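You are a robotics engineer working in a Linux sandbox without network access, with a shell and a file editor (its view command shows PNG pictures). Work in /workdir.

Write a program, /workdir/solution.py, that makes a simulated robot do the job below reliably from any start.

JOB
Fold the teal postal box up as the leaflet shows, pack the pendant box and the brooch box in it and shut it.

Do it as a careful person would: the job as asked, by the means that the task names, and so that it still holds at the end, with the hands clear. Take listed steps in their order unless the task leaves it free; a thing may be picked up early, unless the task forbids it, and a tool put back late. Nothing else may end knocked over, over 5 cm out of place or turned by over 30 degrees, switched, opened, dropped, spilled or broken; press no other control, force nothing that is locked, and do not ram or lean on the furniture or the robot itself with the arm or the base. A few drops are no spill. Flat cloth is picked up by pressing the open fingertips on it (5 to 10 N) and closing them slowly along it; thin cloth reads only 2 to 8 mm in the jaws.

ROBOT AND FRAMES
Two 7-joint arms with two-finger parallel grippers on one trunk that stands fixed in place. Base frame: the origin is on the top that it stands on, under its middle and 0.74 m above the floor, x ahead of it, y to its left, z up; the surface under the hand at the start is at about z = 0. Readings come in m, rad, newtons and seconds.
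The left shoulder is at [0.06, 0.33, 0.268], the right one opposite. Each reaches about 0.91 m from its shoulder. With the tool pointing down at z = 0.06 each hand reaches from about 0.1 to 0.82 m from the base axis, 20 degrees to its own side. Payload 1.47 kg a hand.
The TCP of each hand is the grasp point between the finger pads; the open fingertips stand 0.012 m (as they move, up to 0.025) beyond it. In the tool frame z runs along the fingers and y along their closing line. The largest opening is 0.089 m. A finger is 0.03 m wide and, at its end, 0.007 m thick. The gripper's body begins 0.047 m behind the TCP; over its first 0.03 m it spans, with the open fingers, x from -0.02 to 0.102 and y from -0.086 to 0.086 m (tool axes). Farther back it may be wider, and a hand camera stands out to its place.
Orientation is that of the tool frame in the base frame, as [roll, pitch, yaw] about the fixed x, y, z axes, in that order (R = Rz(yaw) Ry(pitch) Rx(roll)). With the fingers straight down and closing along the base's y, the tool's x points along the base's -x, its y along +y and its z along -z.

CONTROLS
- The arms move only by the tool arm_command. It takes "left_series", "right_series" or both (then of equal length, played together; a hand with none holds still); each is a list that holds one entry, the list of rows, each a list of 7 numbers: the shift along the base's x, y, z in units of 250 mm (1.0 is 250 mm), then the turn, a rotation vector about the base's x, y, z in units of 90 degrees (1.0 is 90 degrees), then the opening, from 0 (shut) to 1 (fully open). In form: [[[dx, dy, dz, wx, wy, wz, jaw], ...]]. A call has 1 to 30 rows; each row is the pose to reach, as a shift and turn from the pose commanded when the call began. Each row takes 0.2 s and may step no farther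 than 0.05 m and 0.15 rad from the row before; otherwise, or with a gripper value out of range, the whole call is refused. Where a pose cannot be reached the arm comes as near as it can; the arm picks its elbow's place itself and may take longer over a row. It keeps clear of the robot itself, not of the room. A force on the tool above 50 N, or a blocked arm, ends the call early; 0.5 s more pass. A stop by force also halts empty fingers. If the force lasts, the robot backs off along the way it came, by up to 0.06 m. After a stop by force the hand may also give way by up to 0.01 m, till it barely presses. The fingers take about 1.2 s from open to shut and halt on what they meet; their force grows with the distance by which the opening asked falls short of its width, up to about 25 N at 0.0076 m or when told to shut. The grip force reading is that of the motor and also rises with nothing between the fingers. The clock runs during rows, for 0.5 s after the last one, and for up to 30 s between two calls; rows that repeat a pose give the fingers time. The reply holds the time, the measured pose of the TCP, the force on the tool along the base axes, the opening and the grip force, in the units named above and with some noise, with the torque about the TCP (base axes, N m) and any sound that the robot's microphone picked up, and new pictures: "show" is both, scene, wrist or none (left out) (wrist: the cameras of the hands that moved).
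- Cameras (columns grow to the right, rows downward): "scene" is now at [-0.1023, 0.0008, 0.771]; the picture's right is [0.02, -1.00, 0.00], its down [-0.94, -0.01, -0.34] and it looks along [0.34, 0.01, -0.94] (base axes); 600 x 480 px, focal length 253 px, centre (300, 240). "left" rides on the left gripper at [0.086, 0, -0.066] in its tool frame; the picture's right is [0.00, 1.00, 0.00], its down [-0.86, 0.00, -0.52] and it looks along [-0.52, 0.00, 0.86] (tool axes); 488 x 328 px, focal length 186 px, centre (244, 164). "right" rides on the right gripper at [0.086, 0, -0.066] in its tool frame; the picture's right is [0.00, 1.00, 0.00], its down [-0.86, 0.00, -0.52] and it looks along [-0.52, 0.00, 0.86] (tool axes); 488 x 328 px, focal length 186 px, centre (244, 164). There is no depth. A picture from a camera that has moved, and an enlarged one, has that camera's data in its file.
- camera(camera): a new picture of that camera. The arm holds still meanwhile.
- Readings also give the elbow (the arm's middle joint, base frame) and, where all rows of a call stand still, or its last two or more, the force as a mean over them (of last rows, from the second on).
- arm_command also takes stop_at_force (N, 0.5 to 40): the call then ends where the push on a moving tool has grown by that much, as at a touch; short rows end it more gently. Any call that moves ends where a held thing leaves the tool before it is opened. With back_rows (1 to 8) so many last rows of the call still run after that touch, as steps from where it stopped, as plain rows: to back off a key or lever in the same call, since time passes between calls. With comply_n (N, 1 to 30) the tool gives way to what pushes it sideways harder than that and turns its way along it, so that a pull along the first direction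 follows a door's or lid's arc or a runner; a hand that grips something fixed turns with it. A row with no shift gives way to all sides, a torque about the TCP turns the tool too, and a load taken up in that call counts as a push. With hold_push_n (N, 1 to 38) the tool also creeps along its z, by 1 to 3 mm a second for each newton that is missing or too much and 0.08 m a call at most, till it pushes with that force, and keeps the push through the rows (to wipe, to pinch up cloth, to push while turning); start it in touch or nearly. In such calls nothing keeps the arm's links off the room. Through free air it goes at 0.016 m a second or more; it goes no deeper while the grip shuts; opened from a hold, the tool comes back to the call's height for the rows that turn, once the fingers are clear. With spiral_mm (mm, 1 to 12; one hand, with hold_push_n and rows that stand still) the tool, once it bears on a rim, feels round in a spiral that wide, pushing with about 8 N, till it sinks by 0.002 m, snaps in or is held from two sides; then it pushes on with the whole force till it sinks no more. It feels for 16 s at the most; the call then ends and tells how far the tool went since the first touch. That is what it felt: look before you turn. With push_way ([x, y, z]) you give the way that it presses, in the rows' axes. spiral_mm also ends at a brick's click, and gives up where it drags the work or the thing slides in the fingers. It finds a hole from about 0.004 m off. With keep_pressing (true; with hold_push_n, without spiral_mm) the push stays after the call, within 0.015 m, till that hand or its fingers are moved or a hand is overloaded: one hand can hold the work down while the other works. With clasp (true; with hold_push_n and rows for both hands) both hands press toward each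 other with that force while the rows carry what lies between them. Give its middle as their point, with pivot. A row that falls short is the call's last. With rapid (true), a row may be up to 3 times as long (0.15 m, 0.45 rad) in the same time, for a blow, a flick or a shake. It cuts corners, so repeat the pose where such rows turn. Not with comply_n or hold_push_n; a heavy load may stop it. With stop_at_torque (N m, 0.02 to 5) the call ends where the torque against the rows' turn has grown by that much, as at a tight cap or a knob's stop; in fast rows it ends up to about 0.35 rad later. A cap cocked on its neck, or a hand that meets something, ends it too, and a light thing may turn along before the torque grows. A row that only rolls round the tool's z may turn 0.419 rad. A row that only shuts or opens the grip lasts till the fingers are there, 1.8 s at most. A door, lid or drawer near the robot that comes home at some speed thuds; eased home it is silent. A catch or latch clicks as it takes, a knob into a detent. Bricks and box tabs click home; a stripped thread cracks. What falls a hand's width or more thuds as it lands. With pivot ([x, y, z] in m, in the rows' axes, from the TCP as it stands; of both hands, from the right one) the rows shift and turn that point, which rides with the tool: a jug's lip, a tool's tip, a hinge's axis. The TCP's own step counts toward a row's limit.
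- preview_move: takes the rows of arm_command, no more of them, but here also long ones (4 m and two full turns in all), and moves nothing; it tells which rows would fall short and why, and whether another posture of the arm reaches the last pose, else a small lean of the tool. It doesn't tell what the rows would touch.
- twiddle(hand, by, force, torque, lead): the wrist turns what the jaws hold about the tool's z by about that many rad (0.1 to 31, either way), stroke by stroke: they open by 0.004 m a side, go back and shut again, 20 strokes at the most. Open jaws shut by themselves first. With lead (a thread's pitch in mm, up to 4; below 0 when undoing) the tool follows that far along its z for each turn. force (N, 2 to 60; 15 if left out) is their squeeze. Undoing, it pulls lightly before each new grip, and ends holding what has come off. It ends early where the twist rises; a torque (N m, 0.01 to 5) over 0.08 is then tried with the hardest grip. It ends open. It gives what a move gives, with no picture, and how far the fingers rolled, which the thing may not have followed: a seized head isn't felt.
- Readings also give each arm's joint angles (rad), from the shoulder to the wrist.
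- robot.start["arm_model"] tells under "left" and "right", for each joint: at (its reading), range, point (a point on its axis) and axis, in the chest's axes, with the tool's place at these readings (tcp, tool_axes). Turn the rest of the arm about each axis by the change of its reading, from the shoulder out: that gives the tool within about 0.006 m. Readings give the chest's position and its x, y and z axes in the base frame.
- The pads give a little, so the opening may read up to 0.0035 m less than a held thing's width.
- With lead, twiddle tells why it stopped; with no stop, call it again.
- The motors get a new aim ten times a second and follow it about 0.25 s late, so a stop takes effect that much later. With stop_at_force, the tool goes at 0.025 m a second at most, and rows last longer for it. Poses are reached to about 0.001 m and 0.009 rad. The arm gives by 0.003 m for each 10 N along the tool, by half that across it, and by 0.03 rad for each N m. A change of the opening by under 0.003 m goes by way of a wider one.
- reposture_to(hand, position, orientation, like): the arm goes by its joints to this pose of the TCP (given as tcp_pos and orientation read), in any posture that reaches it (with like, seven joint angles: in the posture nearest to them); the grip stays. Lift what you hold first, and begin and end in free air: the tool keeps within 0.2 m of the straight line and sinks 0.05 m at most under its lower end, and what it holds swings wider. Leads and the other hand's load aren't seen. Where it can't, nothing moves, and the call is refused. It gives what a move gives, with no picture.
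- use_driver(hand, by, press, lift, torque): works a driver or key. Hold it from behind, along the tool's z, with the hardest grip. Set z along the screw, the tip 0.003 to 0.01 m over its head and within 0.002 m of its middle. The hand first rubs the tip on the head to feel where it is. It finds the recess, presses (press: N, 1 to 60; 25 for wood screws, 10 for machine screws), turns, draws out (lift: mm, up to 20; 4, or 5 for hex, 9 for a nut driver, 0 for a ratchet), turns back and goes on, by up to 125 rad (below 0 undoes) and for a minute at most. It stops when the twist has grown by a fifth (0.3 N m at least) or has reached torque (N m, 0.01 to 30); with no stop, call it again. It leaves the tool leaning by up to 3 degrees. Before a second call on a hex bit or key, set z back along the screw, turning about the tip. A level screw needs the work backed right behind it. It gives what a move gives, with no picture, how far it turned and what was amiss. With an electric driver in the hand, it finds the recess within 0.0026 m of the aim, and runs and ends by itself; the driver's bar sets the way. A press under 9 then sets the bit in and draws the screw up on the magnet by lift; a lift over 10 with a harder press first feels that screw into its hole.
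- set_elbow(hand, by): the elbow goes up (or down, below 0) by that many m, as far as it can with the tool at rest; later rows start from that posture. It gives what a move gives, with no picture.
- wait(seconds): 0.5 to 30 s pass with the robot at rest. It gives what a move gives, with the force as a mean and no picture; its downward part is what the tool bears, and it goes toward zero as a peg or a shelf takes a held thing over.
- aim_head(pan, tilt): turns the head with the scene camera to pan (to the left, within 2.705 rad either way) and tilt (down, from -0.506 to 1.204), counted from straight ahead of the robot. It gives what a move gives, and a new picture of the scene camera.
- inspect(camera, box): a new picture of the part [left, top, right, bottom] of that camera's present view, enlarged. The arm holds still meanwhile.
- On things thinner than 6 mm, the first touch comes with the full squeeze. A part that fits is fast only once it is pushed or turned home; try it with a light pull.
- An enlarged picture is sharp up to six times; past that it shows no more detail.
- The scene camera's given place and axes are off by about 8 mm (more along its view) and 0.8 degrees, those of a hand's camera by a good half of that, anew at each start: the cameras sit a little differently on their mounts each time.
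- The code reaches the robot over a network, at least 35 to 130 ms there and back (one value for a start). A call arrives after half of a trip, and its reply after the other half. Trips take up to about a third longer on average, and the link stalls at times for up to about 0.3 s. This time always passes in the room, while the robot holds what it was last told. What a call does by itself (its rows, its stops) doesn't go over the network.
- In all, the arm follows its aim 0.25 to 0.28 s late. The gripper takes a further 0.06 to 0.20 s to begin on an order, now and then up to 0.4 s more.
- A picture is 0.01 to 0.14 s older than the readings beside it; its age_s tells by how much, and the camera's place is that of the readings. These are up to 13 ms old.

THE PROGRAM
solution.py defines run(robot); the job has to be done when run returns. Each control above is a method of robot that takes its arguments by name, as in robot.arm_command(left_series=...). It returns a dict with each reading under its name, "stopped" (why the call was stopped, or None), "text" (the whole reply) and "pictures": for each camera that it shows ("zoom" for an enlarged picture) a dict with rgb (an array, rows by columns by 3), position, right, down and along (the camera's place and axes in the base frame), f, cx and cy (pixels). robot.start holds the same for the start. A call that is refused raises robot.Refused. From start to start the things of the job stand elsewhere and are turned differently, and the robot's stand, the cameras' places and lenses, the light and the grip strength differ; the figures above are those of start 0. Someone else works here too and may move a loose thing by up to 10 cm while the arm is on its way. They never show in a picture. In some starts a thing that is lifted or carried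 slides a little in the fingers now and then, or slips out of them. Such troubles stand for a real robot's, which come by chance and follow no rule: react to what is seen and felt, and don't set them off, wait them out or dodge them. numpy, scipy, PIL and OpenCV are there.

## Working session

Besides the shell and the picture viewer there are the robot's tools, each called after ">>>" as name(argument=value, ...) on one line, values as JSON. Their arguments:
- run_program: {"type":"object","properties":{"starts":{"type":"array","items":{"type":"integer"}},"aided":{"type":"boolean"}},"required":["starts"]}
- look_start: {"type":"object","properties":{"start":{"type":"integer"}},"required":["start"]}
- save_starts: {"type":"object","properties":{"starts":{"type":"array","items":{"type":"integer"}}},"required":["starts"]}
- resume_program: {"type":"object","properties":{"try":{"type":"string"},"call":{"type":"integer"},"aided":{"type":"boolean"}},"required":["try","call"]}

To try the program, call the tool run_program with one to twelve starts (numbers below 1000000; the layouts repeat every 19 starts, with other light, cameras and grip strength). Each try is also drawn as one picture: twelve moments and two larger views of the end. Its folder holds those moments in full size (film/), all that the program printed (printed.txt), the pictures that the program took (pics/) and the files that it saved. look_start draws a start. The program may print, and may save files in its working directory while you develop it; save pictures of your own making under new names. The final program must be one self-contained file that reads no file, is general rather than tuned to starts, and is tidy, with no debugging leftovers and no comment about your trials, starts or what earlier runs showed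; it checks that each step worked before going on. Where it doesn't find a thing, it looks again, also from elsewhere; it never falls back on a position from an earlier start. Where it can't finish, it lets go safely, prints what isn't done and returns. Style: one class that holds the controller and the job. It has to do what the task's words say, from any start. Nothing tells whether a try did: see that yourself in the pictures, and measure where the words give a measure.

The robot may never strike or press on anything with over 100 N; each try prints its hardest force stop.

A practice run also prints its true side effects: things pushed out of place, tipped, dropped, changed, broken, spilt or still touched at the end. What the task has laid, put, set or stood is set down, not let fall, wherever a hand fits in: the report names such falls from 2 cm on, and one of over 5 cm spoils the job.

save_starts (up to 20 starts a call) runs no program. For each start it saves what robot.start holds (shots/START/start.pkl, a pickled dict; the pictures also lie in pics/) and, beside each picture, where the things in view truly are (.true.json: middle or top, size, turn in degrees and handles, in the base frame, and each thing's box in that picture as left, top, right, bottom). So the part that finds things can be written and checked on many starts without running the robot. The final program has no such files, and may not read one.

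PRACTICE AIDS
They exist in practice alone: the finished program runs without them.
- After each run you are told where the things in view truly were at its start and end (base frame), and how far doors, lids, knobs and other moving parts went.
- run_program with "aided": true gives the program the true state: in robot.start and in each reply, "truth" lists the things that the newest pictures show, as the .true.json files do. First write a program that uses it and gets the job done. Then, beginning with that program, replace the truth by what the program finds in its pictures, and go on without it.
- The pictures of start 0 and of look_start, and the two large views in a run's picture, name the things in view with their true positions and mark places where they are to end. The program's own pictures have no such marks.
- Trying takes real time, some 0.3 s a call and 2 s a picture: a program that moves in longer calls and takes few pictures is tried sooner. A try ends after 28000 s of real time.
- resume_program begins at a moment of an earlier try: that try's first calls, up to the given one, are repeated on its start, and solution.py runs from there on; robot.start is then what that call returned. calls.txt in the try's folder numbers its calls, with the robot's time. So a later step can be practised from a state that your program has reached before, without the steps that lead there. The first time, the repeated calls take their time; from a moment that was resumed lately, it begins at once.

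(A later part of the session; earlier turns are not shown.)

```bash
cd /workdir && cat src/h_tasks.py
```

```text
    # Holding and touching

    def hover(self, shape=None):
        """A height at which the fingers clear the box."""
        return max(100, *(self.surface(BOX, folds={**(shape or {}), 'reared': reared})[:, 2].max()
                          + 30 for reared in (0, 1)))

    @staticmethod
    def holds_at(spots, aways):
        """Kinds of hold, leaning away or upright, each at all of some spots, the best first."""
        kinds = [(away + behind, away, lean, 44) for away in aways
                 for behind, lean in ((0, 24), (0, 12), (180, 18))]
        kinds += [(camera, 0, 0, 24) for camera in (0, 90, 180, 270)]
        return [[touching((*spot, CARD), UP, tool(*kind), opening) for spot in spots]
                for *kind, opening in kinds]

    def with_holds(self, works, shapes, holds):
        """Options that pair each path with holds that keep clear of it and of the box."""
        points = np.concatenate([self.surface(BOX, folds=shapes[i]) for i in (1, -1)])
        standing = as_balls(points[points[:, 2] > 14])
        height = max(self.hover(shapes[i]) for i in (0, -1))
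        holds = [[[raised(hold, height), hold] for hold in kind
                  if gap(self.hand_balls(hold), standing) > -3
                  and (self.hand_balls(hold)[4:] @ [0, 0, 1, -1]).min() > 8] for kind in holds]
        options = []
        for path, act in works:
            busy = np.array([self.hand_balls(point) for point in spaced(path, 40, 15)])
            for kind in holds:
                apart = [hold for hold in kind if gap(self.hand_balls(hold[1]), busy).min() > 3
                         and gap(self.hand_balls(hold[0]), busy[[0, -1]]).min() > SHYNESS + 3]
                options += [Option(hold, path, act) for hold in apart[:1]]
        return options

    def hold(self, hand, path, against=None, force=28, steady=False):
        """Press the box down with one hand, braced against a push that is to come.

        A steady hold is kept by the robot's force control, so that it outlasts a stop.
        """
        self.go(hand, path[:1])
        self.go(hand, [lifted(path[-1], 8)], 5, stop_at_force=12)
        depth = 1
        for _ in range(8):
            self.go(hand, [lifted(path[-1], -depth)], 4, rest=2)
            lack = force - self.force(hand)[2]
            if -6 < lack < 3:
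                break
            # The arm's stiffness varies tenfold with its posture, so the steps begin small.
            stiffness = max((force - lack) / max(depth, 1), 1)
            depth += np.clip(lack / stiffness, -2, np.clip(0.6 * depth, 1.2, 5))
        pinned = self.measured(hand).tip
        if lack > 0.3 * force or abs(pinned[2] - path[-1].tip[2]) > 7:
            raise Setback(f'the {hand} hand does not hold the box down')
        if against is not None:
            brace = np.clip((self.force(hand) + 6 * against) * [1, 1, 0] / 1.3, -10, 10)
            self.go(hand, [lifted(shifted(path[-1], brace), -1.2 * depth)], 2, rest=2)
            self.note(BOX, self.pose + (self.measured(hand).tip - pinned) * [1, 1, 0])
        if steady:
            self.move(hand, [self.aim[hand]], rest=3, hold_push_n=force, keep_pressing=True,
                      push_way=[0, 0, -1])
        if self.box_has_moved():
            raise Setback(f'the box is not in its place under the {hand} hand')

    def bite(self, hand, edge, out, camera, force):
        """Press the sides of the fingers against an edge on the table, so as to lift it.

        Gives how far out the edge really is, and how far in and up the hand must aim from there.
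        """
        def at(outside, height):
            return [touching(edge + outside * out + height * UP, out, tool(camera), 25)]

        self.go(hand, at(8, 60) + at(8, 8))
        for height in (-0.5, -1.5):
            self.go(hand, at(8, height), 4, rest=2)
            if self.force(hand)[2] > 2:
                break
        idle, start = self.force(hand) @ out, self.tip(hand)
        if self.measured(hand).tip[2] > 1.8:
            raise Setback('the fingers came down on the card')
        for outside in (-3, -6, -9):
            self.go(hand, at(outside, -0.5), 3, rest=2)
            if self.force(hand) @ out - idle > 3:
                break
        else:
            raise Setback('no edge was felt')
        shift, depth, height = 8 + (self.tip(hand) - start) @ out, force / 2.2, -1.5
        for _ in range(5):
            self.go(hand, at(shift - depth, height), 2, rest=3)
            lack, support = force + idle - self.force(hand) @ out, self.force(hand)[2]
            above = (self.tip(hand) - start)[2]
            if abs(lack) < 2 and above < 0.6 and support < 5:
                break
            depth += np.clip(lack / 2, -3, 3)
            height += -above - 0.5 if above > 0.4 else np.clip((support - 2) / 4, 0, 3)
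        return shift, depth, height + 0.5

    def pinch(self, hand, width):
        self.set_jaws(hand, 0, rest=3)
        found = self.measured(hand).opening
        if not width - 5 < found < width + 3:
            raise Setback(f'the fingers closed to {found:.0f} mm, not to {width:.0f} mm')

    # Folding a panel up from the table

    @staticmethod
    def arc(hinge, outward, length, camera, angle, depth=0, lift=0):
        """Where the fingers push a panel: on its edge till it stands, then on its face."""
        out = np.r_[ray(outward), 0]
        axes = tool(camera, outward, np.interp(angle, (60, 130), (0, 10)))
        if angle <= 90:
            short = length < 60
            far = (length * cos(angle) + 1.5 * sin(angle)
                   - depth * np.interp(angle, (20, 60) if short else (30, 70), (1, 0)))
            under = np.interp(angle, (0, 15, 40, 90), (0, 0.7, 5, 7) if short else (0, 0.7, 2, 5))
            lift *= np.interp(angle, (10, 25) if short and lift > 0 else (40, 70), (1, 0))
            high = length * sin(angle) - under + lift
            return touching(hinge + far * out + high * UP, out, axes, 25)
        normal = out * sin(angle) - UP * cos(angle)
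        far = length - np.interp(angle, (90, 110), (7, 12))
        return touching(hinge + (out * cos(angle) + UP * sin(angle)) * far + 1.5 * (normal + UP),
                        normal, axes, 25)

    def crease_task(self, crease, options, shapes, least):
        """The task to make a crease keep an angle; the more tries it took, the less will do."""
        name = f'fold the {crease}'
        return Task(name, options, shapes,
                    shapes[0][crease] >= least - np.clip(3 * self.tries[name] - 3, 0, 9))

    def fold_task(self, crease, outward, length, end, least, holds, shape, force=14, dwell=1,
                  offsets=(0,)):
        """Fold a crease so far that it keeps at least some angle when it has sprung back."""
        reared = float(PANELS[crease].hinge[1] > 60)
        kept = 0.6 * (end - 15) + dwell / 4
        shapes = [shape] + [{**shape, 'reared': reared, crease: angle}
                            for angle in (*range(0, min(end, 110), 12), kept)]
        options, out = [], np.r_[ray(outward), 0]
        for offset in offsets:
            aside = offset * ray(outward + 90)
            hinge = np.r_[PANELS[crease].hinge + aside, 0]
            works = []
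            for camera in (outward, outward + 180):
                arc = partial(self.arc, hinge, outward, length, camera)
                path = [arc(0, -8), *map(arc, (30, 60, min(end, 90), end)), arc(end / 2 - 20, -12)]
                works.append(([raised(path[0], self.hover(shape)), *path,
                               raised(path[-1], self.hover(shapes[-1]))],
                              partial(self.fold, crease, hinge, outward, length, camera, end,
                                      force, dwell)))
            along = np.r_[aside[0], max(aside[1], SLOTS), 0]
            options += self.with_holds(works, shapes, [
                [shifted(hold, along) for hold in kind] for kind in holds])
        return self.crease_task(crease, options, shapes, least)

    def fold(self, crease, hinge, outward, length, camera, end, force, dwell, hand, hold):
        out, start = np.r_[ray(outward), 0], self.folds[crease]
        self.hold(OTHER[hand], hold, out)
        shift = depth = lift = 0
        low = length * sin(start) < 18
        if low:
            shift, depth, lift = self.bite(hand, hinge + length * cos(start) * out, out, camera,
                                           force if start < 8 else force / 2)
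        arc = partial(self.arc, hinge + shift * out, outward, length, camera)
        if not low:
            entry = lifted(arc(start, -12), -8)
            self.go(hand, [raised(entry, self.hover()), entry, lifted(arc(start), -8)], 20)
        angles = [angle for angle in (*range(5, 50, 5), *range(50, end, 10), end)
                  if angle > min(start + 3, end - 1)]
        self.go(hand, [arc(angle, depth, lift) for angle in angles if angle <= 90],
                5 if length < 60 else 10, rest=1)
        if end > 90:
            self.go(hand, [arc(angle) for angle in angles if angle > 90], 10, rest=1)
        self.call('wait', seconds=dwell)
        loose = end / 2 - 20
        back = [arc(angle, 0, -5) for angle in np.arange(end - 12, loose, -12)] + [arc(loose, -12)]
        self.go(hand, [point._replace(opening=30) for point in back], 15)

    def side_task(self, name, shape):
        s = SIDE[name]
        holds = self.holds_at([(-u * s, 0) for u in (20, 35, 50, 62)], [90 + 90 * s])
        return self.fold_task(f'{name} side', 90 - 90 * s, 44.5, 142, 80, holds, shape, dwell=30,
                              offsets=(0, 30, -30))

    def wing_task(self, name, shape):
        s = SIDE[name]
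        holds = self.holds_at([(-u * s, 181) for u in (20, 35, 50, 60)], [90 + 90 * s])
        return self.fold_task(f'{name} wing', 90 - 90 * s, 36.5, 172, 84, holds, shape)

    def flap_task(self, shape):
        """The flap is left springy, for its rubbing on the inner wall keeps the lid shut."""
        holds = self.holds_at([(0, v) for v in (165, 150, 135, 124)], [270])
        return self.fold_task('flap', 90, 37, 100, 38, holds, shape)

    def back_wall_task(self, shape):
        """The back crease is the stiffest, so the body is reared up against the pinned wall."""
        holds = [[touching((0, 95, CARD), UP, tool(90, 90, 38), 20)]]
        return self.fold_task('back wall', 270, 129.5, 84, 25, holds, shape, force=9, dwell=8)

    # The ears

    def ear_path(self, s, t, camera, angle, outside=0):
        """Where the shut fingers push an ear, low down, so as not to bend the side out."""
        axes = tool(camera)
        along = np.array([-s * sin(angle), t * cos(angle), 0])
        normal = np.array([s * cos(angle), t * sin(angle), 0])
        x, y = np.abs(normal @ axes[:, :2])
        thick = max(15 * x + 10.5 * y, 8 * x + 16.5 * y)
        return way([89 * s, 61 * t, 12] + 38 * along + (1.5 + outside + thick) * normal, axes, 8)

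    def ear_task(self, name, which, least, shape):
        s, t, crease = SIDE[name], 1 if which == 'back' else -1, f'{name} {which} ear'
        end = 168 if which == 'back' else 160
        shapes = [shape] + [{**shape, crease: angle} for angle in range(0, 110, 12)]
        shapes.append({**shape, crease: 0.52 * end, f'{name} side': min(shape[f'{name} side'], 77)})
        start, works = max(shape[crease] - 25, 0), []
        for camera in 90 - 90 * s + np.array([0, 90, -90, 180]):
            at = partial(self.ear_path, s, t, camera)
            entry = at(start, 22 if start < 20 else 3)
            path = [raised(entry, 100), entry, at(90), at(end), at(55), raised(at(55), 100)]
            works.append((path, partial(self.ear, at, entry, start, end)))
        far = max(-30 * t, SLOTS)
        spots = [(-35 * s, 0), (-55 * s, 0), (-55 * s, far), (0, far), (-50 * s, 150)]
        options = self.with_holds(works, shapes, self.holds_at(spots, [90 + 90 * s, 180 + 90 * t]))
        return self.crease_task(crease, options, shapes, least)

    def ear(self, at, entry, start, end, hand, hold):
        self.hold(OTHER[hand], hold, force=18)
        self.go(hand, [raised(entry, 100), entry], 30)
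        self.go(hand, [at(angle) for angle in (*np.arange(start, end, 15), end)], 12, rest=3)
        self.go(hand, [at(angle) for angle in (*range(end - 20, 60, -20), 55)], 25)

    def straighten_task(self, name, shape):
        """Folding its ears bends a side outward, which lifts their tips into the front's way."""
        options = []
        for v, camera in itertools.product((0, 25, -25), (90, 270)):
            grip = way((88 * SIDE[name], v, 22), tool(camera), 50)
            options.append(Option(None, [raised(grip, 100), grip, raised(grip, 100)],
                                  partial(self.straighten, grip)))
        return self.crease_task(f'{name} side', options, [shape, {**shape, f'{name} side': 83}], 80)

    def straighten(self, grip, hand, _):
        self.go(hand, [raised(grip, 100)])
        self.go(hand, [grip], 5, stop_at_force=12)
        self.pinch(hand, CARD)
        self.call('wait', seconds=10)
        self.set_jaws(hand, grip.opening)

    # The front wall

    @staticmethod
    def front_edge(wall, top):
        """The lower corner of the inner wall's free edge, with its two creases bent."""
        far, high = (45.2 * ray(wall) + 6.5 * ray(wall + top / 2) + 43 * ray(wall + top)
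                     + 1.5 * ray(wall + top - 90))
        return np.array([0, -64 - far, 1.5 + high])

    def curl_task(self, shape):
        """Lift the front off the table and curl it, far enough for the fingers to take it."""
        shapes = [shape] + [{**shape, 'front wall': wall, 'wall top': top}
                            for wall in (0, 13, 26, 55, 40) for top in (0, 20, 65, 43)]
        out, works = np.array([0, -1, 0]), []
        for camera in (270, 90):
            over = [touching((0, v, z), out, tool(camera, 270, 20), 25) for v, z in
                    ((-85, 66), (-50, 68), (-36, 62), (-50, 72), (-90, 72), (-150, 70))]
            start = touching((0, -166, 0), out, tool(camera), 25)
            arc = partial(self.arc, np.array([0, -64, 0]), 270, 48, camera)
            path = [raised(start, 100), start, over[0], over[2], over[-1], arc(0, -54), arc(68),
                    raised(arc(10, -35), 100)]
            works.append((path, partial(self.curl, camera, over, arc)))
        options = self.with_holds(works, shapes, self.holds_at([(0, 38), (0, 48)], [90]))
        done = shape['front wall'] > 22 and shape['front wall'] + shape['wall top'] > 55
        return Task('curl the front wall', options, shapes, done)

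    def curl(self, camera, over, arc, hand, hold):
        out = np.array([0, -1, 0])
        self.hold(OTHER[hand], hold, out)
        if self.folds['wall top'] < 30:
            edge = self.front_edge(self.folds['front wall'], self.folds['wall top'])
            if edge[2] < 18:
                path = []
                shift, depth, lift = self.bite(hand, edge * [1, 1, 0], out, camera,
                                               11 if edge[2] < 6 else 6)
            else:
                shift, depth, lift = 0, 0, -8
                path = [touching(edge + far * out + lift * UP, out, tool(camera), 25)
                        for far in (12, -5)]
                self.go(hand, [raised(path[0], 100), path[0]])
            for angle in (3, 6, 9, 12, 16, 20, 25, 30):
                point = self.front_edge(angle, 2 * angle)
                if point[1] > edge[1] + 6 or edge[2] < 6:
                    point += ((shift - depth * np.interp(angle, (10, 25), (1, 0.6))) * out
                              + (lift - max(angle - 10, 0) / 2) * UP)
                    lean = max(angle - 12, 0) * 0.8
                    path.append(touching(point, out, tool(camera, 270, lean), 25))
            self.go(hand, path, 3)
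            self.go(hand, over[:3], 6)
            self.go(hand, over[3:], 15)
        # The wall's top creases more readily than its foot, so the foot is folded once more.
        self.go(hand, [raised(arc(0, -54), 70), arc(0, -54, 4)], 20)
        self.go(hand, [arc(0, -15, 4)], 5, stop_at_force=12)
        self.go(hand, [arc(angle, 3) for angle in range(5, 70, 7)], 5, rest=3)
        self.go(hand, [point._replace(opening=30) for point in (arc(45), arc(20, -35))], 15)

    def lock_task(self, shape):
        """Stand the front wall up, roll the inner wall over the ears and seat its tabs."""
        curl = self.curl_task(shape)
        if not curl.done:
            return curl
        shapes = [shape] + [{**shape, 'front wall': wall, 'wall top': top, 'inner wall': inner}
                            for wall in (30, 50, 70)
                            for top, inner in ((45, 0), (45, 25), (50, 50))]
        shapes.append({**shape, **LOCKED})
        works = []
        for camera in (0, 180):
            path = [way((0, -64 - far, z), tool(camera, 270, lean), opening,
                        (0, cos(camera) * opening / 2)) for far, z, lean, opening in (
                (122, 100, 40, 42), (120, 14, 40, 42), (100, 14, 40, 42), (85, 23, 40, 42),
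                (60, 36, 40, 42), (12, 36, 40, 42), (3.5, 36, 40, 42), (3.5, 30, 38, 42),
                (3.5, 24, 35, 42), (2.5, 26, 26, 42), (2, 26, 18, 38), (2, 25, 9, 34),
                (2, 24, 0, 30), (2, 18, 0, 30), (2, 12, 0, 26), (2, 6, 0, 26))]
            works.append(([*path[:2], path[6], path[-1], raised(path[-1], 100)],
                          partial(self.lock, path)))
        options = self.with_holds(works, shapes, self.holds_at([(0, 38), (0, 48)], [90]))
        return Task('lock the front wall', options, shapes, self.is_locked(shape))

    def lock(self, path, hand, hold):
        def upright(v, z, opening):
            return way((0, v, z), path[-1].axes, opening)

        self.hold(OTHER[hand], hold, steady=True)
        self.clicks = 0
        self.go(hand, path[:2], 30)
        self.go(hand, path[2:-3], 10, 5, rest=1)
        if self.tip(hand)[2] > path[-4].tip[2] + 8:
            raise Setback('the inner wall does not roll over the ears')
        self.go(hand, path[-3:], 5, stop_at_force=25)
        self.rise(OTHER[hand], 60)
        self.go(hand, [upright(-57, 6, 18), upright(-60, 7, 0)], 2, rest=3)
        self.pinch(hand, 9.5)
        self.go(hand, [upright(-60.5, 7, 30)], rest=1)
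        self.go(hand, [upright(-60.5, 56, 30), upright(-53, 56, 4)], rest=2)
        self.go(hand, [upright(-53, 43, 4)], 3, rest=2)
        if self.clicks >= 2:  # both tabs are home
            self.folds = {**self.folds, **LOCKED}

    # Setting the body down, and shutting the lid

    def lower_task(self, shape):
        """Rock the reared body back onto its floor, by one of its sides."""
        top, options = shape['back wall'], []
        for ahead, s, camera in itertools.product((0.5, 0, 1), (1, -1), (90, 270)):
            path = [way(turn((-angle, 0, 0)) @ (87 * s, -74, 22) + (0, 64, 1.5),
                        tool(camera, 90, angle - ahead * top), 36)
                    for angle in np.linspace(top, 0, 6)]
            entry, leave = (shifted(point, -50 * point.axes[:, 2]) for point in (path[0], path[-1]))
            path = [raised(entry, self.hover(shape)), entry, *path, leave, lifted(leave, 60)]
            options.append(Option(None, path, partial(self.lower, path)))
        shapes = [{**shape, 'reared': reared} for reared in (shape['reared'], 0.5, 0)]
        return Task('set the body down', options, shapes, not shape['reared'])

    def lower(self, path, hand, _):
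        self.go(hand, path[:1])
        self.go(hand, path[1:3], 5, stop_at_force=12)
        self.pinch(hand, CARD)
        self.go(hand, [point._replace(opening=0) for point in path[3:-2]], 6, 3, holding=True)
        self.set_jaws(hand, 36)
        self.go(hand, path[-2:], 20)

    @staticmethod
    def lid_path(u, camera, wall, lid):
        """The stretches of the way that shuts the lid, with the open fingers astride it.

        The rear finger pushes the lid over; the front one bends the flap and guides it in.
        """
        def on_lid(wall, slope, far):
            return (64, 1.5) + 45.3 * ray(wall) + far * ray(slope) + 1.5 * ray(slope - 90)

        def finger(point, lean, opening=88, which=1):
            return way((u, *point), tool(camera, 90, lean), opening,
                       (0, -which * cos(camera) * opening / 2))

        def pushing(slope, wall=None):
            slopes = (60, 70, 80, 90, 100, 110, 120, 130, 140, 148)
            usual, far, lean = (np.interp(slope, slopes, values) for values in (
                (60, 68, 76, 82, 86, 88, 90, 90, 90, 90), (101, 98, 92, 84, 76, 70, 68, 68, 68, 68),
                (28, 28, 28, 28, 27, 26, 24, 21, 17, 14)))
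            wall = min(usual, slope) if wall is None else wall
            if slope <= 62:
                return finger(on_lid(wall, slope, 119.2) - 18 * ray(62), 28)
            return finger(on_lid(wall, slope, far), lean)

        def bending(wall, slope, flap):
            rear = on_lid(wall, slope, 68)
            front = (on_lid(wall, slope, 117.7) - 1.5 * ray(slope - 90) + 29 * ray(slope + flap)
                     + 1.5 * ray(slope + flap - 90))
            run, climb = rear - front
            return finger(rear, -np.degrees(np.arctan2(climb, run)), np.hypot(run, climb))

        start = shifted(pushing(wall + lid, wall), 10 * np.r_[0, ray(-28)])
        entry = shifted(start, -65 * start.axes[:, 2])
        over = [pushing(slope) for slope in (*range(20, 150, 10), 148) if slope > wall + lid + 3]
        bend = [bending(*angles) for angles in
                ((89, 148, 47), (89, 148, 60), (89, 148, 72), (88, 149, 85), (87, 152, 97))]
        guide = [finger((v, z), lean, 56, -1) for v, z, lean in (
            (-47, 63, -11), (-47, 54, -15), (-48, 52, -10), (-50, 52, -5), (-56, 52, -2),
            (-64, 56, 8), (-90, 58, 12))]
        return [lifted(entry, 30), entry, start], over, bend, guide

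    def shut_task(self, shape):
        options = []
        for s in (1, -1):
            hold = way((-25 * s, -70, 44), tool(270, 270, 32), 50)
            stretches = self.lid_path(48 * s, 90 - 90 * s, shape['back wall'], shape['lid'])
            entry, over, _, guide = stretches
            away = guide[-1]._replace(tip=np.array([110 * s, -50, 110]))
            path = [*entry, *over[::3], *guide[1::5], away]
            act = partial(self.shut, stretches, away)
            options.append(Option([raised(hold, 130), hold], path, act))
        shapes = [shape] + [{**shape, 'back wall': wall, 'lid': lid}
                            for wall in (35, 50, 65, 80) for lid in (0, 20, 40, 60)]
        shapes += [{**shape, 'back wall': 88, 'lid': lid, 'flap': flap}
                   for lid, flap in ((60, 50), (75, 75), (85, 60), (92, 88))]
        return Task('shut the lid', options, shapes, shape['back wall'] + shape['lid'] > 174)

    def shut(self, stretches, away, hand, hold):
        entry, over, bend, guide = stretches
        self.hold(OTHER[hand], hold, force=22, steady=True)
        self.go(hand, entry, 20, rest=2)
        try:
            self.go(hand, over, 5, stop_at_force=20)
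            self.tuck(hand, over[-1], bend, guide)
        except Setback:
            self.go(hand, [*over[::-1], *entry[::-1]], 10)
            raise
        self.call('wait', seconds=15)
        self.go(hand, [lifted(guide[-1], 15)], 4)
        self.go(hand, [away])

    def tuck(self, hand, start, bend, guide):
        """Bend the flap and guide it in; from farther back, if its edge catches."""
        for inward, limit in ((0, 8), (4, 11), (4, 18)):
            bent, guided = ([shifted(point, (0, inward, 0)) for point in stretch]
                            for stretch in (bend, guide[:3]))
            reached = [start]
            try:
                for stretch, force in ((bent, 18), (guided + guide[3:], limit)):
                    self.go(hand, stretch, 2.5, 2, rest=2, stop_at_force=force)
                    reached += stretch
                return
            except Setback:
                self.go(hand, reached[::-1], 4, 3, rest=2)
        raise Setback('the flap does not go in')
```

```bash
cd /workdir && cat src/i_job.py
```

```text
    # Looking

    def views(self, cameras=('scene', *HANDS)):
        return [self.see(camera) for camera in cameras]

    def head_view(self, pan):
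        return self.see('scene', self.call('aim_head', pan=pan, tilt=1.2)['pictures']['scene'])

    def look(self, thing=BOX, shapes=(), **cameras):
        """Bring a thing's pose up to date, if need be by searching from elsewhere.

        Gives how far it is from where it was thought to be; no end far if the arms had to move.
        """
        thought = self.poses[thing]
        if self.find(thing, self.views(**cameras), shapes):
            return np.inf if thought is None else pose_distance(thought, self.poses[thing])
        for skip in range(0, 10, 2):
            self.rest(skip)
            views = [self.head_view(pan) for pan in ((0.6, -0.6, 0.0) if skip else (0.0,))]
            if self.find(thing, views + self.views(HANDS), shapes):
                return np.inf
        raise Setback(f'the {thing} is not to be seen')

    def box_has_moved(self):
        """Look at the box with the arms as they are; whether it is seen to be elsewhere."""
        thought = self.pose
        return self.find(BOX, self.views()) and pose_distance(thought, self.pose) > 8

    def survey(self):
        """Find the table, the walls, the leaflet and the things; gives the views taken."""
        pictures = [self.robot.start['pictures']['scene'],
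                    self.call('aim_head', pan=0.0, tilt=1.2)['pictures']['scene']]
        for _ in range(2):
            views = [self.see('scene', picture) for picture in pictures]
            self.find_table(views)
        fits = [self.refine(BOX, views, pose) for pose in self.guesses(BOX, views)]
        if fits:
            self.refine(BOX, views, max(fits, key=QUALITY).pose, cameras=['scene'])
        self.find(BOX, views)
        if self.find_leaflet(views) < 0.3:
            views += [self.head_view(pan) for pan in (2.2, 1.0, -2.2, -1.0, 0.0)]
            self.find_leaflet(views)
        for item in ITEMS:
            self.find(item, views)
        self.rest()
        if self.pose is None:
            self.look()
        return views

    def calibrate(self, overview):
        """Learn how the cameras sit on their mounts, from views of the blank from all sides."""
        for _ in range(3):
            mounts, views = dict(self.mounts), [self.see('scene')]
            for hand, (side, height) in itertools.product(HANDS, ((0, 80), (120, 240), (240, 140))):
                options = [Option(None, [way((u, v, height), tool(side + aside), OPEN)], None)
                           for u, v in ((0, 50), (0, 130), (0, -30), (80, 50), (-80, 50))
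                           for aside in (0, 35, -35)]
                task = Task('view', options, [self.folds], False)
                plan = self.rate(task, self.pose[None], 30, [hand])[1][0]
                if plan and self.approach(plan.postures, plan.balls):
                    views.append(self.see(hand))
            self.rest()
            views = [self.masked(view, BOX) for view in (*views, self.see('scene'))]
            fit = self.refine(BOX, views, self.pose, cameras=list(self.mounts),
                              reaches=(24, 12, 8, 5, 3, 2))
            if fit.quality > 0.7:
                self.note(BOX, fit.pose)
                self.find_table([*overview, views[-1]])
                self.find_leaflet([*overview, views[-1]])
                return
            self.mounts = mounts
            self.look()
        raise Setback('the cameras do not agree on where the blank is')

    # Moving the small boxes

    @staticmethod
    def item_grips(item, lean, lengthwise, off_middle):
        """Ways to take a small box, with the width that each one grips."""
        width = ITEMS[item][lengthwise]
        return [(way((*(off_middle - lean / 5) * ray(camera + behind), 4 + 15 * sin(lean)),
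                     tool(camera, camera + behind, lean), min(width + 24, OPEN)), width)
                for camera in np.array([90, 270]) - 90 * lengthwise
                for behind in ((0, 180) if lean else (0,))]

    @staticmethod
    def errand(grip, poses, heights, base):
        """The way from above a small box, through its poses, to above where it is set down."""
        return [lifted(placed(grip, pose), height) for pose, height in zip(
            (poses[0], poses[0], *poses, poses[-1], poses[-1]), (95, 0, *heights, base, 95))]

    def carry_heights(self, item, poses):
        """How high a small box must be held to clear the other things, and no higher."""
        things = np.concatenate([self.surface(thing, pose)[::2]
                                 for thing, pose in self.poses.items()
                                 if thing != item and pose is not None])
        heights = np.full(poses.shape[:-1], 165)
        for level in (100, 50, 46, 20, 5):
            higher = cKDTree(np.r_[things[things[:, 2] > level, :2], [(1e4, 0)]])
            heights[higher.query(poses[..., :2])[0] > 85] = level + 5
        return heights

    def errands(self, item, kinds, spots, bearings, costs, base):
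        """Plans, the best first, to take a small box to one of some spots."""
        start, ignore = self.poses[item], [item, *self.contents()]
        shares = np.linspace(0, 1, 20)[:, None, None]
        for kind, style in itertools.product(kinds, STYLES):
            found = []
            for hand, (grip, width) in itertools.product(HANDS, self.item_grips(item, *kind)):
                pick = [placed(point, start[None]) for point in (lifted(grip, 95), grip)]
                if self.track(hand, pick, style, ignore)[2].min() < 5:
                    continue
                changes = wrap(bearings - np.degrees(np.arctan2(*pick[0].axes[0, 1::-1, 0])))
                changes = [change for change in (*changes, *changes - 360 * np.sign(changes))
                           if abs(change) < (100 if len(bearings) > 2 else 290)]
                cases = np.array(list(itertools.product(range(len(spots)), changes,
                                                        (0, 90, -90, 180, -180))))
                which = cases[:, 0].astype(int)
                shift = np.c_[spots[which] - start[:2], cases[:, 1]]
                aside = shift[:, [1, 0, 2]] * [1, -1, 0] * cases[:, 2:]
                poses = start + shares * shift + np.sin(np.pi * shares) * aside / (
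                    np.linalg.norm(shift[:, :2], axis=1, keepdims=True) + 1)
                heights = self.carry_heights(item, poses)
                first, balls, room = self.track(hand, self.errand(grip, poses, heights, base),
                                                style, ignore)
                swept = np.array([self.box_room(self.rim(item), some, ITEMS) for some in poses])
                room = np.min([room.min(1), self.box_gap(balls, 55).min(1),
                               swept.min(0) + np.maximum(8 - swept[0], 0)], 0)
                score = (costs[which] + np.linalg.norm(np.diff(poses, axis=0), axis=2).sum(0)
                         + 8 * heights.mean(0) - 25 * np.minimum(room, 20) + 1e6 * (room < 5))
                i = score.argmin()
                if room[i] >= 5:
                    found.append(Errand(score[i], hand, first[i], balls[i], grip, width,
                                        poses[:, i]))
            yield from sorted(found, key=lambda errand: errand.score)[:2]

    def transfer(self, item, kinds, spots, bearings, costs, base=0):
        """Take a small box to one of some spots, low over the table; whether a hand can."""
        for _ in range(5):
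            for errand in self.errands(item, kinds, spots, bearings, costs, base):
                if self.approach({errand.hand: errand.posture}, errand.balls):
                    break
            else:
                return False
            hand, poses = errand.hand, errand.poses
            self.set_jaws(hand, errand.grip.opening)
            if self.look(item, cameras=[hand]) < 15:
                break
        else:
            raise Setback(f'the {item} does not stay in its place')
        poses = poses + np.linspace(pose_change(poses[0], self.poses[item]), 0, len(poses))
        grip = placed(errand.grip, poses[0])
        try:
            self.move(hand, [lifted(grip, 95)])
            self.move(hand, [grip], 5, rest=1, stop_at_force=15)
            self.pinch(hand, errand.width)
            if not self.convey(item, errand, poses, base):
                self.convey(item, errand, poses[::-1], 0)
                raise Setback(f'the place for the {item} has changed')
        finally:
            self.set_jaws(hand, min(self.measured(hand).opening + 8, OPEN))
            self.rise(hand, 100)
            self.set_jaws(hand, OPEN)
            self.look(item, cameras=[hand])
        return True

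    def convey(self, item, errand, poses, base):
        """Carry a gripped small box through poses and set it down; whether its place is free."""
        hand, heights = errand.hand, self.carry_heights(item, poses)
        path = self.errand(errand.grip._replace(opening=0), poses, heights, base)
        self.move(hand, path[2:-2], 25, 6, holding=True)
        self.note(item, poses[-1])
        self.pinch(hand, errand.width)
        if base and self.box_has_moved():
            return False
        try:
            self.move(hand, [lifted(path[-2], 10)], 5, holding=True, stop_at_force=10)
        except Setback:
            self.aim[hand] = self.aim[hand]._replace(opening=0)
            self.move(hand, path[-3:-2], 10)
            self.find(BOX, self.views())
            return False
        self.move(hand, path[-2:-1], 3, rest=2, holding=True)
        return True

    def free_spots(self, item):
        """Spots with room for a small box, and which of them each hand reaches with ease."""
        poses = np.array(list(itertools.product(range(100, 760, 50), range(-700, 750, 50), [0.0])))
        ring = np.array([(*65 * ray(angle), 5) for angle in range(0, 360, 45)])
        box = cKDTree(self.surface(BOX, self.pose)[:, :2])
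        poses = poses[(self.box_room(ring, poses, [item]) > 10) & (box.query(poses[:, :2])[0] > 90)]
        reached = []
        for hand in HANDS:
            rooms = [self.track(hand, [placed(way((0, 0, z), tool(camera), 76), poses)
                                       for z in (100, 4)], STYLES[0], [item])[2].min(1)
                     for camera in (0, 90, 180, 270)]
            far = np.linalg.norm(poses[:, :2] - self.arms[hand]['points'][0, :2], axis=1)
            reached.append((np.sort(rooms, 0)[-2] > 20) & (far < 680))
        return poses[:, :2], np.array(reached)

    def deliver(self, item, kinds, goals, *details):
        """Transfer a small box; where no hand can, by way of a spot that is easier to reach."""
        if self.transfer(item, kinds, goals, *details):
            return
        spots, reached = self.free_spots(item)
        hands = reached.sum(0) * (np.linalg.norm(spots - self.poses[item][:2], axis=1) > 40)
        spots = spots[hands >= hands.max(initial=1)]
        costs = 2 * cKDTree(goals).query(spots)[0]
        best = np.argsort(costs)[:25]
        if not (len(best) and self.transfer(item, GRIPS, spots[best], BEARINGS, costs[best])
                and self.transfer(item, kinds, goals, *details)):
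            raise Setback(f'no hand can take the {item} where it is to go')

    def clear_away(self, item):
        """Set a small box aside, out of the space that the folding needs."""
        def remoteness(spots):
            return np.linalg.norm(spots[..., None, :2] - [self.pose[:2], (260, 0)], axis=-1).min(-1)

        self.look(item, cameras=['scene'])
        spots, reached = self.free_spots(item)
        enough = min(380, remoteness(spots[reached.any(0)]).max() - 60)
        if remoteness(self.poses[item]) < enough:
            costs = 5 * np.maximum(480 - remoteness(spots), 0)
            order = np.argsort(costs + np.linalg.norm(spots - self.poses[item][:2], axis=1))
            best = np.concatenate([order[(mine & (remoteness(spots) > enough + 10))[order]][:15]
                                   for mine in reached])
            self.deliver(item, GRIPS, spots[best], BEARINGS, costs[best])

    def clear_table(self):
        """Set the small boxes aside, with a few tries; the job may also do without."""
        for item in ITEMS:
            for _ in range(4 * (item not in self.contents())):
                try:
                    self.clear_away(item)
                    break
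                except Setback as setback:
                    print(f'  setback: {setback}')

    def pack_task(self, item, u, shape):
        paths = [[way((u, 0, z), tool(camera), 60) for z in (self.hover(shape), 7)]
                 for camera in (0, 180)]
        options = [Option(None, path, partial(self.pack, item, u)) for path in paths]
        packed = self.contents()
        done = item in packed and (len(packed) == len(ITEMS) or abs(
            local(self.poses[item], self.pose)[0] - u) < 9)
        return Task(f'pack the {item}', options, [shape], done)

    def pack(self, item, u, *_):
        upright = GRIPS[:1 if item == 'pendant box' else 2]
        self.deliver(item, upright, place(np.array([(u, 0, 0)]), self.pose)[:, :2],
                     self.pose[2] + np.array([0, 180]), np.zeros(1), CARD)

    # Moving the postal box

    def shift(self, stages):
        """Slide the box to a place where the hands can do the next tasks."""
        self.bad_places.append(self.pose)
        view = self.see('scene')
        for item in set(ITEMS) - set(self.contents()):
            self.check_on(item, view)
        poses, grips, graph = self.carry_map()
        count, flat = len(poses), grips[0][1].tip[2] <= CARD
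        here = pose_distance(poses, self.pose).argmin()
        target = self.best_place(stages, poses, dijkstra(graph, False, here)[:count])
        if target is None:
            self.forget_setbacks()
            self.clear_table()
            raise Setback('there is no place where the next step can be done')
        costs, onward = dijkstra(graph, False, target, return_predecessors=True)
        idle = 0
        while pose_distance(self.pose, poses[target]) > (12 if flat else 7) and idle < 3:
            before = self.pose
            detours = np.tile(pose_distance(poses, self.pose), len(grips))
            scores = np.where(detours < 45, 3 * detours + costs[count:], np.inf)
            for node in count + np.argsort(scores)[:min(np.isfinite(scores).sum(), 60)]:
                (hand, grip), leg = grips[node // count - 1], []
                while node >= count:
                    leg.append(poses[node % count])
                    node = onward[node]
                if self.carry(hand, grip, np.array(leg[len(leg) > 1:]), flat):
                    break
            else:
                raise Setback('the box cannot be carried on from here')
            if flat and self.next_task(stages[0], 7):
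                return
            idle += 0.2 + (pose_distance(before, self.pose) < 10)

    def carry(self, hand, grip, leg, flat):
        """Slide the box through poses, as far as one grip allows; whether it allows any."""
        distance = pose_distance(self.pose, leg)
        if distance[-1] < 5:
            return False
        if flat:
            # Pressed card slips under the fingers, so it is drawn in short pulls that overshoot.
            leg = leg[:max(np.cumprod(distance < 130).sum(), 1)]
            more = pose_change(self.pose, leg[-1]) * min(0.7, 25 / (distance[len(leg) - 1] + 1))
            leg = np.r_[leg, leg[-1:] + more]
        ends = [placed(point, self.pose[None]) for point in (raised(grip, self.hover()), grip)]
        first, balls, room = self.track(hand, ends + [placed(grip, pose[None]) for pose in leg],
                                        STYLES[0], self.contents())
        _, above, exits = self.track(hand, [placed(raised(grip, self.hover()), leg)], STYLES[0],
                                     self.contents())
        if room[0, :3].min() < 4:
            return False
        leg = leg[:max(np.cumprod((room[0, 2:] > 4) & (exits[:, 0] > 4)).sum(), 1)]
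        if not self.approach({hand: first[0]}, np.r_[balls[0, :len(leg) + 2], above[len(leg) - 1]]):
            return False
        if self.look() > 12:
            return True
        try:
            self.go(hand, [raised(grip, self.hover()), lifted(grip, 8 if flat else 45)])
            if flat:
                self.go(hand, [lifted(grip, -1)], 5)
                self.move(hand, [self.aim[hand]], rest=3, hold_push_n=12)
                self.move(hand, [placed(grip, pose) for pose in leg], 12, 4, hold_push_n=12)
            else:
                self.go(hand, [lifted(grip, 1)], 5, stop_at_force=12)
                self.pinch(hand, CARD)
                shut = lifted(grip, 1)._replace(opening=0)
                self.move(hand, [placed(shut, pose) for pose in leg], 16, 5, rest=1, holding=True)
                self.set_jaws(hand, grip.opening)
            self.note(BOX, self.pose + pose_change(self.pose, leg[-1]) * (0.6 if flat else 1))
        finally:
            self.rise(hand, self.hover())
            self.look()
        return True

    # The job

    def steps(self):
        """The leaflet's steps and the packing, in order, each a stage of tasks in any order."""
        return {
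            'stand the sides up': [partial(self.side_task, name) for name in SIDE],
            'turn the ears in': [partial(self.ear_task, name, end, 79)
                                 for name in SIDE for end in ('front', 'back')],
            'square the sides': [partial(self.straighten_task, name) for name in SIDE],
            'raise the front wall': [self.curl_task],
            'lock the inner wall': [self.lock_task],
            'square the back ears': [partial(self.ear_task, name, 'back', 84) for name in SIDE],
            'raise the back wall': [self.back_wall_task],
            'fold the wings and the flap': [*(partial(self.wing_task, name) for name in SIDE),
                                            self.flap_task],
            'set the body down': [self.lower_task],
            'pack the small boxes': [partial(self.pack_task, item, u)
                                     for item, u in zip(ITEMS, (-30, 44))],
            'shut the lid': [self.shut_task]}

    def perform(self, task, plan):
        print(f'{task.name} with the {plan.hand} hand')
        if not self.approach(plan.postures, plan.balls):
            self.barred[plan.hand].append(plan.postures[plan.hand])
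            raise Setback('the arms find no way past each other')
        if self.look() > 12:
            return
        self.tries[task.name] += 1
        try:
            plan.option.act(plan.hand, plan.option.hold)
        finally:
            self.rise(plan.hand, plan.option.path[-1].tip[2])
            if plan.option.hold:
                self.rise(OTHER[plan.hand], plan.option.hold[0].tip[2])
            self.look(BOX, task.shapes)

    def forget_setbacks(self):
        self.barred, self.bad_places = {hand: [] for hand in HANDS}, []

    def open_tasks(self, stage):
        return [task for task in (build(dict(self.folds)) for build in stage) if not task.done]

    def next_task(self, stage, least=5):
        """An open task that can be done where the box stands, with its plan."""
        for task in sorted(self.open_tasks(stage), key=lambda task: self.tries[task.name] // 2):
            (room,), (plan,) = self.rate(task, self.pose[None], 20)
            if room > least:
                return task, plan
        return None

    def work_through(self, stages):
        """Do the first stage's tasks, each till it is seen to be done.

        One that keeps failing is tried in another posture, and then with the box elsewhere.
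        """
        self.forget_setbacks()
        self.tries, here = Counter(), Counter()
        for _ in range(10 + 3 * len(stages[0])):
            if not self.open_tasks(stages[0]):
                return
            try:
                task, plan = self.next_task(stages[0]) or (None, None)
                if task is None or here[task.name] >= 4:
                    here.clear()
                    self.shift(stages)
                    continue
                here[task.name] += 1
                if here[task.name] > 1:
                    self.barred[plan.hand].append(plan.postures[plan.hand])
                self.perform(task, plan)
            except Setback as setback:
                print(f'  setback: {setback}')
        if tasks := self.open_tasks(stages[0]):
            raise Setback('could not ' + ' and '.join(task.name for task in tasks))

    def withdraw(self):
        """Let go of whatever is held, and take the hands clear of the work."""
        for hand in HANDS:
            if self.measured(hand).tip[2] < 90:
                self.rise(hand, 100)
        with suppress(Setback):
            self.rest()

    def run(self):
        steps = self.steps()
        try:
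            self.calibrate(self.survey())
            self.clear_table()
            for name in list(steps):
                self.work_through(list(steps.values()))
                del steps[name]
            print('The postal box is folded, packed and shut.')
        except Exception as trouble:  # whatever went wrong, the hands must still withdraw
            print(f'Stopped: {trouble}.\nNot done: {", ".join(steps)}.')
        self.withdraw()


def run(robot):
    BoxFolder(robot).run()
```

```bash
cd /workdir && export OMP_NUM_THREADS=1 && cat mk2.sh && sh mk2.sh && (time python t5.py 0 1 3 2>&1 | tail -30); cp -r src old/src_089; tail -c 100 src/i_job.py | xxd | tail -2
```

```text
cat src/*.py > solution.py
== 0 [152.8 -29.8 282.3]TT items [array([ 450., -450., -180.]), array([500., 400., -90.])]TT   DONE 269 47s
== 1 [224.5  26.8  85.3]TT items [array([150., 550., -90.]), array([300., 500.,  45.])]TT   DONE 276 41s
== 3 [237.5 264.2 210.6]TT items [array([700., 400.,  90.]), array([700., 200., 180.])]TT   DONE 263 51s
real	2m19.688s
user	2m19.254s
sys	0m0.388s
bash: xxd: command not found
```

```bash
cd /workdir && cat src/[a-y]*.py > solution.py && python -m pyflakes solution.py 2>&1 | head; python -c "import ast;ast.parse(open('solution.py').read())"; tail -c 60 solution.py | od -c | tail -4; awk 'length>100' solution.py | wc -l; wc solution.py; grep -n "truth\|open(\|pickle\|\.save" solution.py; cp solution.py old/final_089.py
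```

```text
python3.13: No module named pyflakes
0000020  \n   d   e   f       r   u   n   (   r   o   b   o   t   )   :
0000040  \n                   B   o   x   F   o   l   d   e   r   (   r
0000060   o   b   o   t   )   .   r   u   n   (   )  \n
0000074
0
  2078  12740 109125 solution.py
```

>>> run_program(starts=[500,501,502,503,504,505,506,507,508,510,511,512], aided=false)

```text
start 500: the program ran to its end; ended at 1447 s after 820 calls; force stops 0; side effects: none; picture: runs/089_start500/film.png
truly, at the start (base frame, m): teal postal box middle [0.257, 0.312, 0.002], turned -145.0 degrees; pendant box middle [0.481, 0.516, 0.009], turned 93.0 degrees; teal postal box inside top [0.258, 0.311, 0.003], turned -145.0 degrees; brooch box middle [0.203, 0.004, 0.009], turned 125.0 degrees; postal box leaflet middle [0.499, 0.026, 0.133], turned -144.0 degrees; teal postal box lid flap middle [0.398, 0.112, 0.002], turned to 0.0 degrees (shut 90.0, open 0.0); teal postal box left front ear middle [0.295, 0.448, 0.002], turned to -0.0 degrees (shut 90.0, open 0.0); teal postal box left side middle [0.347, 0.375, 0.002], turned to 0.0 degrees (shut 90.0, open 0.0); teal postal box lid middle [0.354, 0.175, 0.002], turned to -0.0 degrees (shut 90.0, open 0.0); teal postal box right lid wing middle [0.275, 0.116, 0.002], turned to 0.0 degrees (shut 90.0, open 0.0); teal postal box left back ear middle [0.396, 0.304, 0.002], turned to 0.0 degrees (shut 90.0, open 0.0); teal postal box left lid wing middle [0.436, 0.229, 0.002], turned to 0.0 degrees (shut 90.0, open 0.0); teal postal box back wall middle [0.307, 0.241, 0.002], turned to -0.0 degrees (shut 90.0, open 0.0); teal postal box right back ear middle [0.218, 0.179, 0.002], turned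 to 0.0 degrees (shut 90.0, open 0.0); teal postal box front wall middle [0.207, 0.383, 0.002], turned to -0.0 degrees (shut 90.0, open 0.0); teal postal box wall top middle [0.192, 0.404, 0.002], turned to -0.0 degrees (shut 90.0, open 0.0)
truly, at the end (base frame, m): teal postal box middle [0.347, 0.33, 0.002], turned 32.0 degrees; teal postal box inside top [0.347, 0.331, 0.003], turned 32.0 degrees; teal postal box wall top middle [0.38, 0.278, 0.047], turned to 81.9 degrees (shut 90.0, open 0.0); teal postal box front wall middle [0.382, 0.275, 0.024], turned to 89.4 degrees (shut 90.0, open 0.0); teal postal box inner wall middle [0.378, 0.281, 0.025], turned to 97.2 degrees (shut 90.0, open 0.0); teal postal box lid flap middle [0.375, 0.285, 0.025], turned to 85.5 degrees (shut 90.0, open 0.0); teal postal box lid middle [0.344, 0.336, 0.045], turned to 94.1 degrees (shut 90.0, open 0.0); teal postal box left side middle [0.274, 0.284, 0.024], turned to 89.5 degrees (shut 90.0, open 0.0); teal postal box right lid wing middle [0.414, 0.377, 0.028], turned to 94.0 degrees (shut 90.0, open 0.0); teal postal box right side middle [0.421, 0.376, 0.024], turned to 89.8 degrees (shut 90.0, open 0.0); teal postal box back wall middle [0.313, 0.385, 0.024], turned to 87.3 degrees (shut 90.0, open 0.0); postal box leaflet middle [0.499, 0.026, 0.133], turned -144.0 degrees
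truly, parts that move: teal postal box lid flap turns from 90 (shut) to 0 (open) degrees: 0 at the start, 0 to 95.3 on the way, 85.5 at the end; teal postal box left front ear turns from 90 (shut) to 0 (open) degrees: -0 at the start, -7.9 to 163.8 on the way, 89.6 at the end; teal postal box left side turns from 90 (shut) to 0 (open) degrees: 0 at the start, 0 to 138.2 on the way, 89.5 at the end; teal postal box lid turns from 90 (shut) to 0 (open) degrees: -0 at the start, -0.1 to 94.2 on the way, 94.1 at the end; teal postal box right lid wing turns from 90 (shut) to 0 (open) degrees: 0 at the start, 0 to 171.7 on the way, 94 at the end; teal postal box left back ear turns from 90 (shut) to 0 (open) degrees: 0 at the start, -7.9 to 171.8 on the way, 89.4 at the end; teal postal box left lid wing turns from 90 (shut) to 0 (open) degrees: 0 at the start, 0 to 170.7 on the way, 92.8 at the end; teal postal box back wall turns from 90 (shut) to 0 (open) degrees: -0 at the start, -0.3 to 90.6 on the way, 87.3 at the end
fold the left side with the left hand
fold the right side with the right hand
fold the right side with the right hand
fold the left back ear with the left hand
fold the right front ear with the right hand
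fold the right back ear with the right hand
fold the left front ear with the left hand
curl the front wall with the right hand
lock the front wall with the right hand
fold the back wall with the right hand
fold the left wing with the left hand
fold the flap with the right hand
fold the right wing with the left hand
set the body down with the left hand
pack the pendant box with the left hand
pack the brooch box with the left hand
shut the lid with the left hand
The postal box is folded, packed and shut.

start 501: the program ran to its end; ended at 1306 s after 726 calls; force stops 1, the hardest at 51 N; side effects: none; picture: runs/089_start501/film.png
truly, at the start (base frame, m): teal postal box middle [0.168, -0.034, 0.002], turned 109.0 degrees; pendant box middle [0.167, -0.241, 0.009], turned 100.0 degrees; teal postal box inside top [0.167, -0.035, 0.003], turned 109.0 degrees; brooch box middle [0.251, 0.182, 0.009], turned -153.0 degrees; teal postal box inner wall middle [0.299, 0.01, 0.002], turned to -0.0 degrees (shut 90.0, open 0.0); teal postal box wall top middle [0.275, 0.002, 0.002], turned to -0.0 degrees (shut 90.0, open 0.0); teal postal box right front ear middle [0.218, 0.097, 0.002], turned to -0.0 degrees (shut 90.0, open 0.0); teal postal box front wall middle [0.251, -0.007, 0.002], turned to -0.0 degrees (shut 90.0, open 0.0); teal postal box left front ear middle [0.288, -0.109, 0.002], turned to -0.0 degrees (shut 90.0, open 0.0); teal postal box left side middle [0.204, -0.138, 0.002], turned to 0.0 degrees (shut 90.0, open 0.0); teal postal box right side middle [0.133, 0.069, 0.002], turned to 0.0 degrees (shut 90.0, open 0.0); teal postal box left back ear middle [0.122, -0.165, 0.002], turned to 0.0 degrees (shut 90.0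, open 0.0)
truly, at the end (base frame, m): teal postal box middle [0.26, 0.197, 0.002], turned 169.0 degrees; teal postal box inside top [0.259, 0.196, 0.003], turned 169.0 degrees; teal postal box wall top middle [0.272, 0.257, 0.047], turned to 82.8 degrees (shut 90.0, open 0.0); teal postal box lid middle [0.258, 0.19, 0.044], turned to 94.7 degrees (shut 90.0, open 0.0); teal postal box inner wall middle [0.271, 0.253, 0.025], turned to 96.2 degrees (shut 90.0, open 0.0); teal postal box front wall middle [0.273, 0.26, 0.024], turned to 89.4 degrees (shut 90.0, open 0.0); teal postal box left side middle [0.345, 0.18, 0.024], turned to 89.6 degrees (shut 90.0, open 0.0); teal postal box right side middle [0.175, 0.215, 0.024], turned to 89.6 degrees (shut 90.0, open 0.0); teal postal box back wall middle [0.247, 0.133, 0.024], turned to 87.3 degrees (shut 90.0, open 0.0)
truly, parts that move: teal postal box inner wall turns from 90 (shut) to 0 (open) degrees: -0 at the start, -0 to 108.3 on the way, 96.2 at the end; teal postal box wall top turns from 90 (shut) to 0 (open) degrees: -0 at the start, -0 to 98.6 on the way, 82.8 at the end; teal postal box right front ear turns from 90 (shut) to 0 (open) degrees: -0 at the start, -6.4 to 158.1 on the way, 89.6 at the end; teal postal box front wall turns from 90 (shut) to 0 (open) degrees: -0 at the start, -0 to 90.6 on the way, 89.4 at the end; teal postal box left front ear turns from 90 (shut) to 0 (open) degrees: -0 at the start, -7 to 161 on the way, 89.6 at the end; teal postal box left side turns from 90 (shut) to 0 (open) degrees: 0 at the start, 0 to 137.8 on the way, 89.6 at the end; teal postal box right side turns from 90 (shut) to 0 (open) degrees: 0 at the start, 0 to 137.5 on the way, 89.6 at the end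; teal postal box left back ear turns from 90 (shut) to 0 (open) degrees: 0 at the start, -7 to 168 on the way, 89.4 at the end
fold the left side with the right hand
fold the right side with the right hand
fold the right side with the right hand
fold the left front ear with the left hand
fold the left back ear with the left hand
fold the right back ear with the right hand
fold the right front ear with the left hand
fold the right side with the right hand
curl the front wall with the left hand
lock the front wall with the left hand
fold the back wall with the right hand
fold the left wing with the left hand
  setback: the right hand was stopped: stopped in row 6 (right hand): the force on the tool passed its limit at 51 N (the readings are from after the stop); the commanded pose is now the measured one
fold the left wing with the left hand
fold the right wing with the left hand
fold the flap with the right hand
set the body down with the right hand
pack the pendant box with the right hand
pack the brooch box with the right hand
shut the lid with the right hand
The postal box is folded, packed and shut.

start 502: the program ran to its end; ended at 1340 s after 727 calls; force stops 0; side effects: none; picture: runs/089_start502/film.png
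truly, at the start (base frame, m): teal postal box middle [0.137, 0.015, 0.002], turned 91.0 degrees; pendant box middle [0.259, -0.191, 0.009], turned 3.0 degrees; teal postal box inside top [0.136, 0.015, 0.003], turned 91.0 degrees; brooch box middle [0.22, 0.235, 0.009], turned -8.0 degrees; teal postal box left front ear middle [0.229, -0.092, 0.002], turned to -0.0 degrees (shut 90.0, open 0.0); teal postal box right front ear middle [0.224, 0.126, 0.002], turned to -0.0 degrees (shut 90.0, open 0.0); teal postal box inner wall middle [0.275, 0.018, 0.002], turned to -0.0 degrees (shut 90.0, open 0.0); teal postal box wall top middle [0.25, 0.018, 0.002], turned to -0.0 degrees (shut 90.0, open 0.0); teal postal box front wall middle [0.224, 0.017, 0.002], turned to -0.0 degrees (shut 90.0, open 0.0); teal postal box right side middle [0.135, 0.124, 0.002], turned to 0.0 degrees (shut 90.0, open 0.0); teal postal box left side middle [0.14, -0.094, 0.002], turned to 0.0 degrees (shut 90.0, open 0.0)
truly, at the end (base frame, m): teal postal box inside top [0.249, -0.196, 0.003], turned 10.0 degrees; teal postal box wall top middle [0.26, -0.258, 0.047], turned to 81.8 degrees (shut 90.0, open 0.0); teal postal box lid middle [0.248, -0.191, 0.045], turned to 94.2 degrees (shut 90.0, open 0.0); teal postal box inner wall middle [0.26, -0.254, 0.025], turned to 97.2 degrees (shut 90.0, open 0.0); teal postal box front wall middle [0.261, -0.261, 0.024], turned to 89.4 degrees (shut 90.0, open 0.0); teal postal box lid flap middle [0.259, -0.25, 0.025], turned to 85.4 degrees (shut 90.0, open 0.0); teal postal box right lid wing middle [0.328, -0.179, 0.028], turned to 93.9 degrees (shut 90.0, open 0.0); teal postal box right side middle [0.335, -0.182, 0.024],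 turned to 89.5 degrees (shut 90.0, open 0.0); teal postal box back wall middle [0.238, -0.134, 0.024], turned to 87.3 degrees (shut 90.0, open 0.0); teal postal box left side middle [0.164, -0.213, 0.024], turned to 89.5 degrees (shut 90.0, open 0.0)
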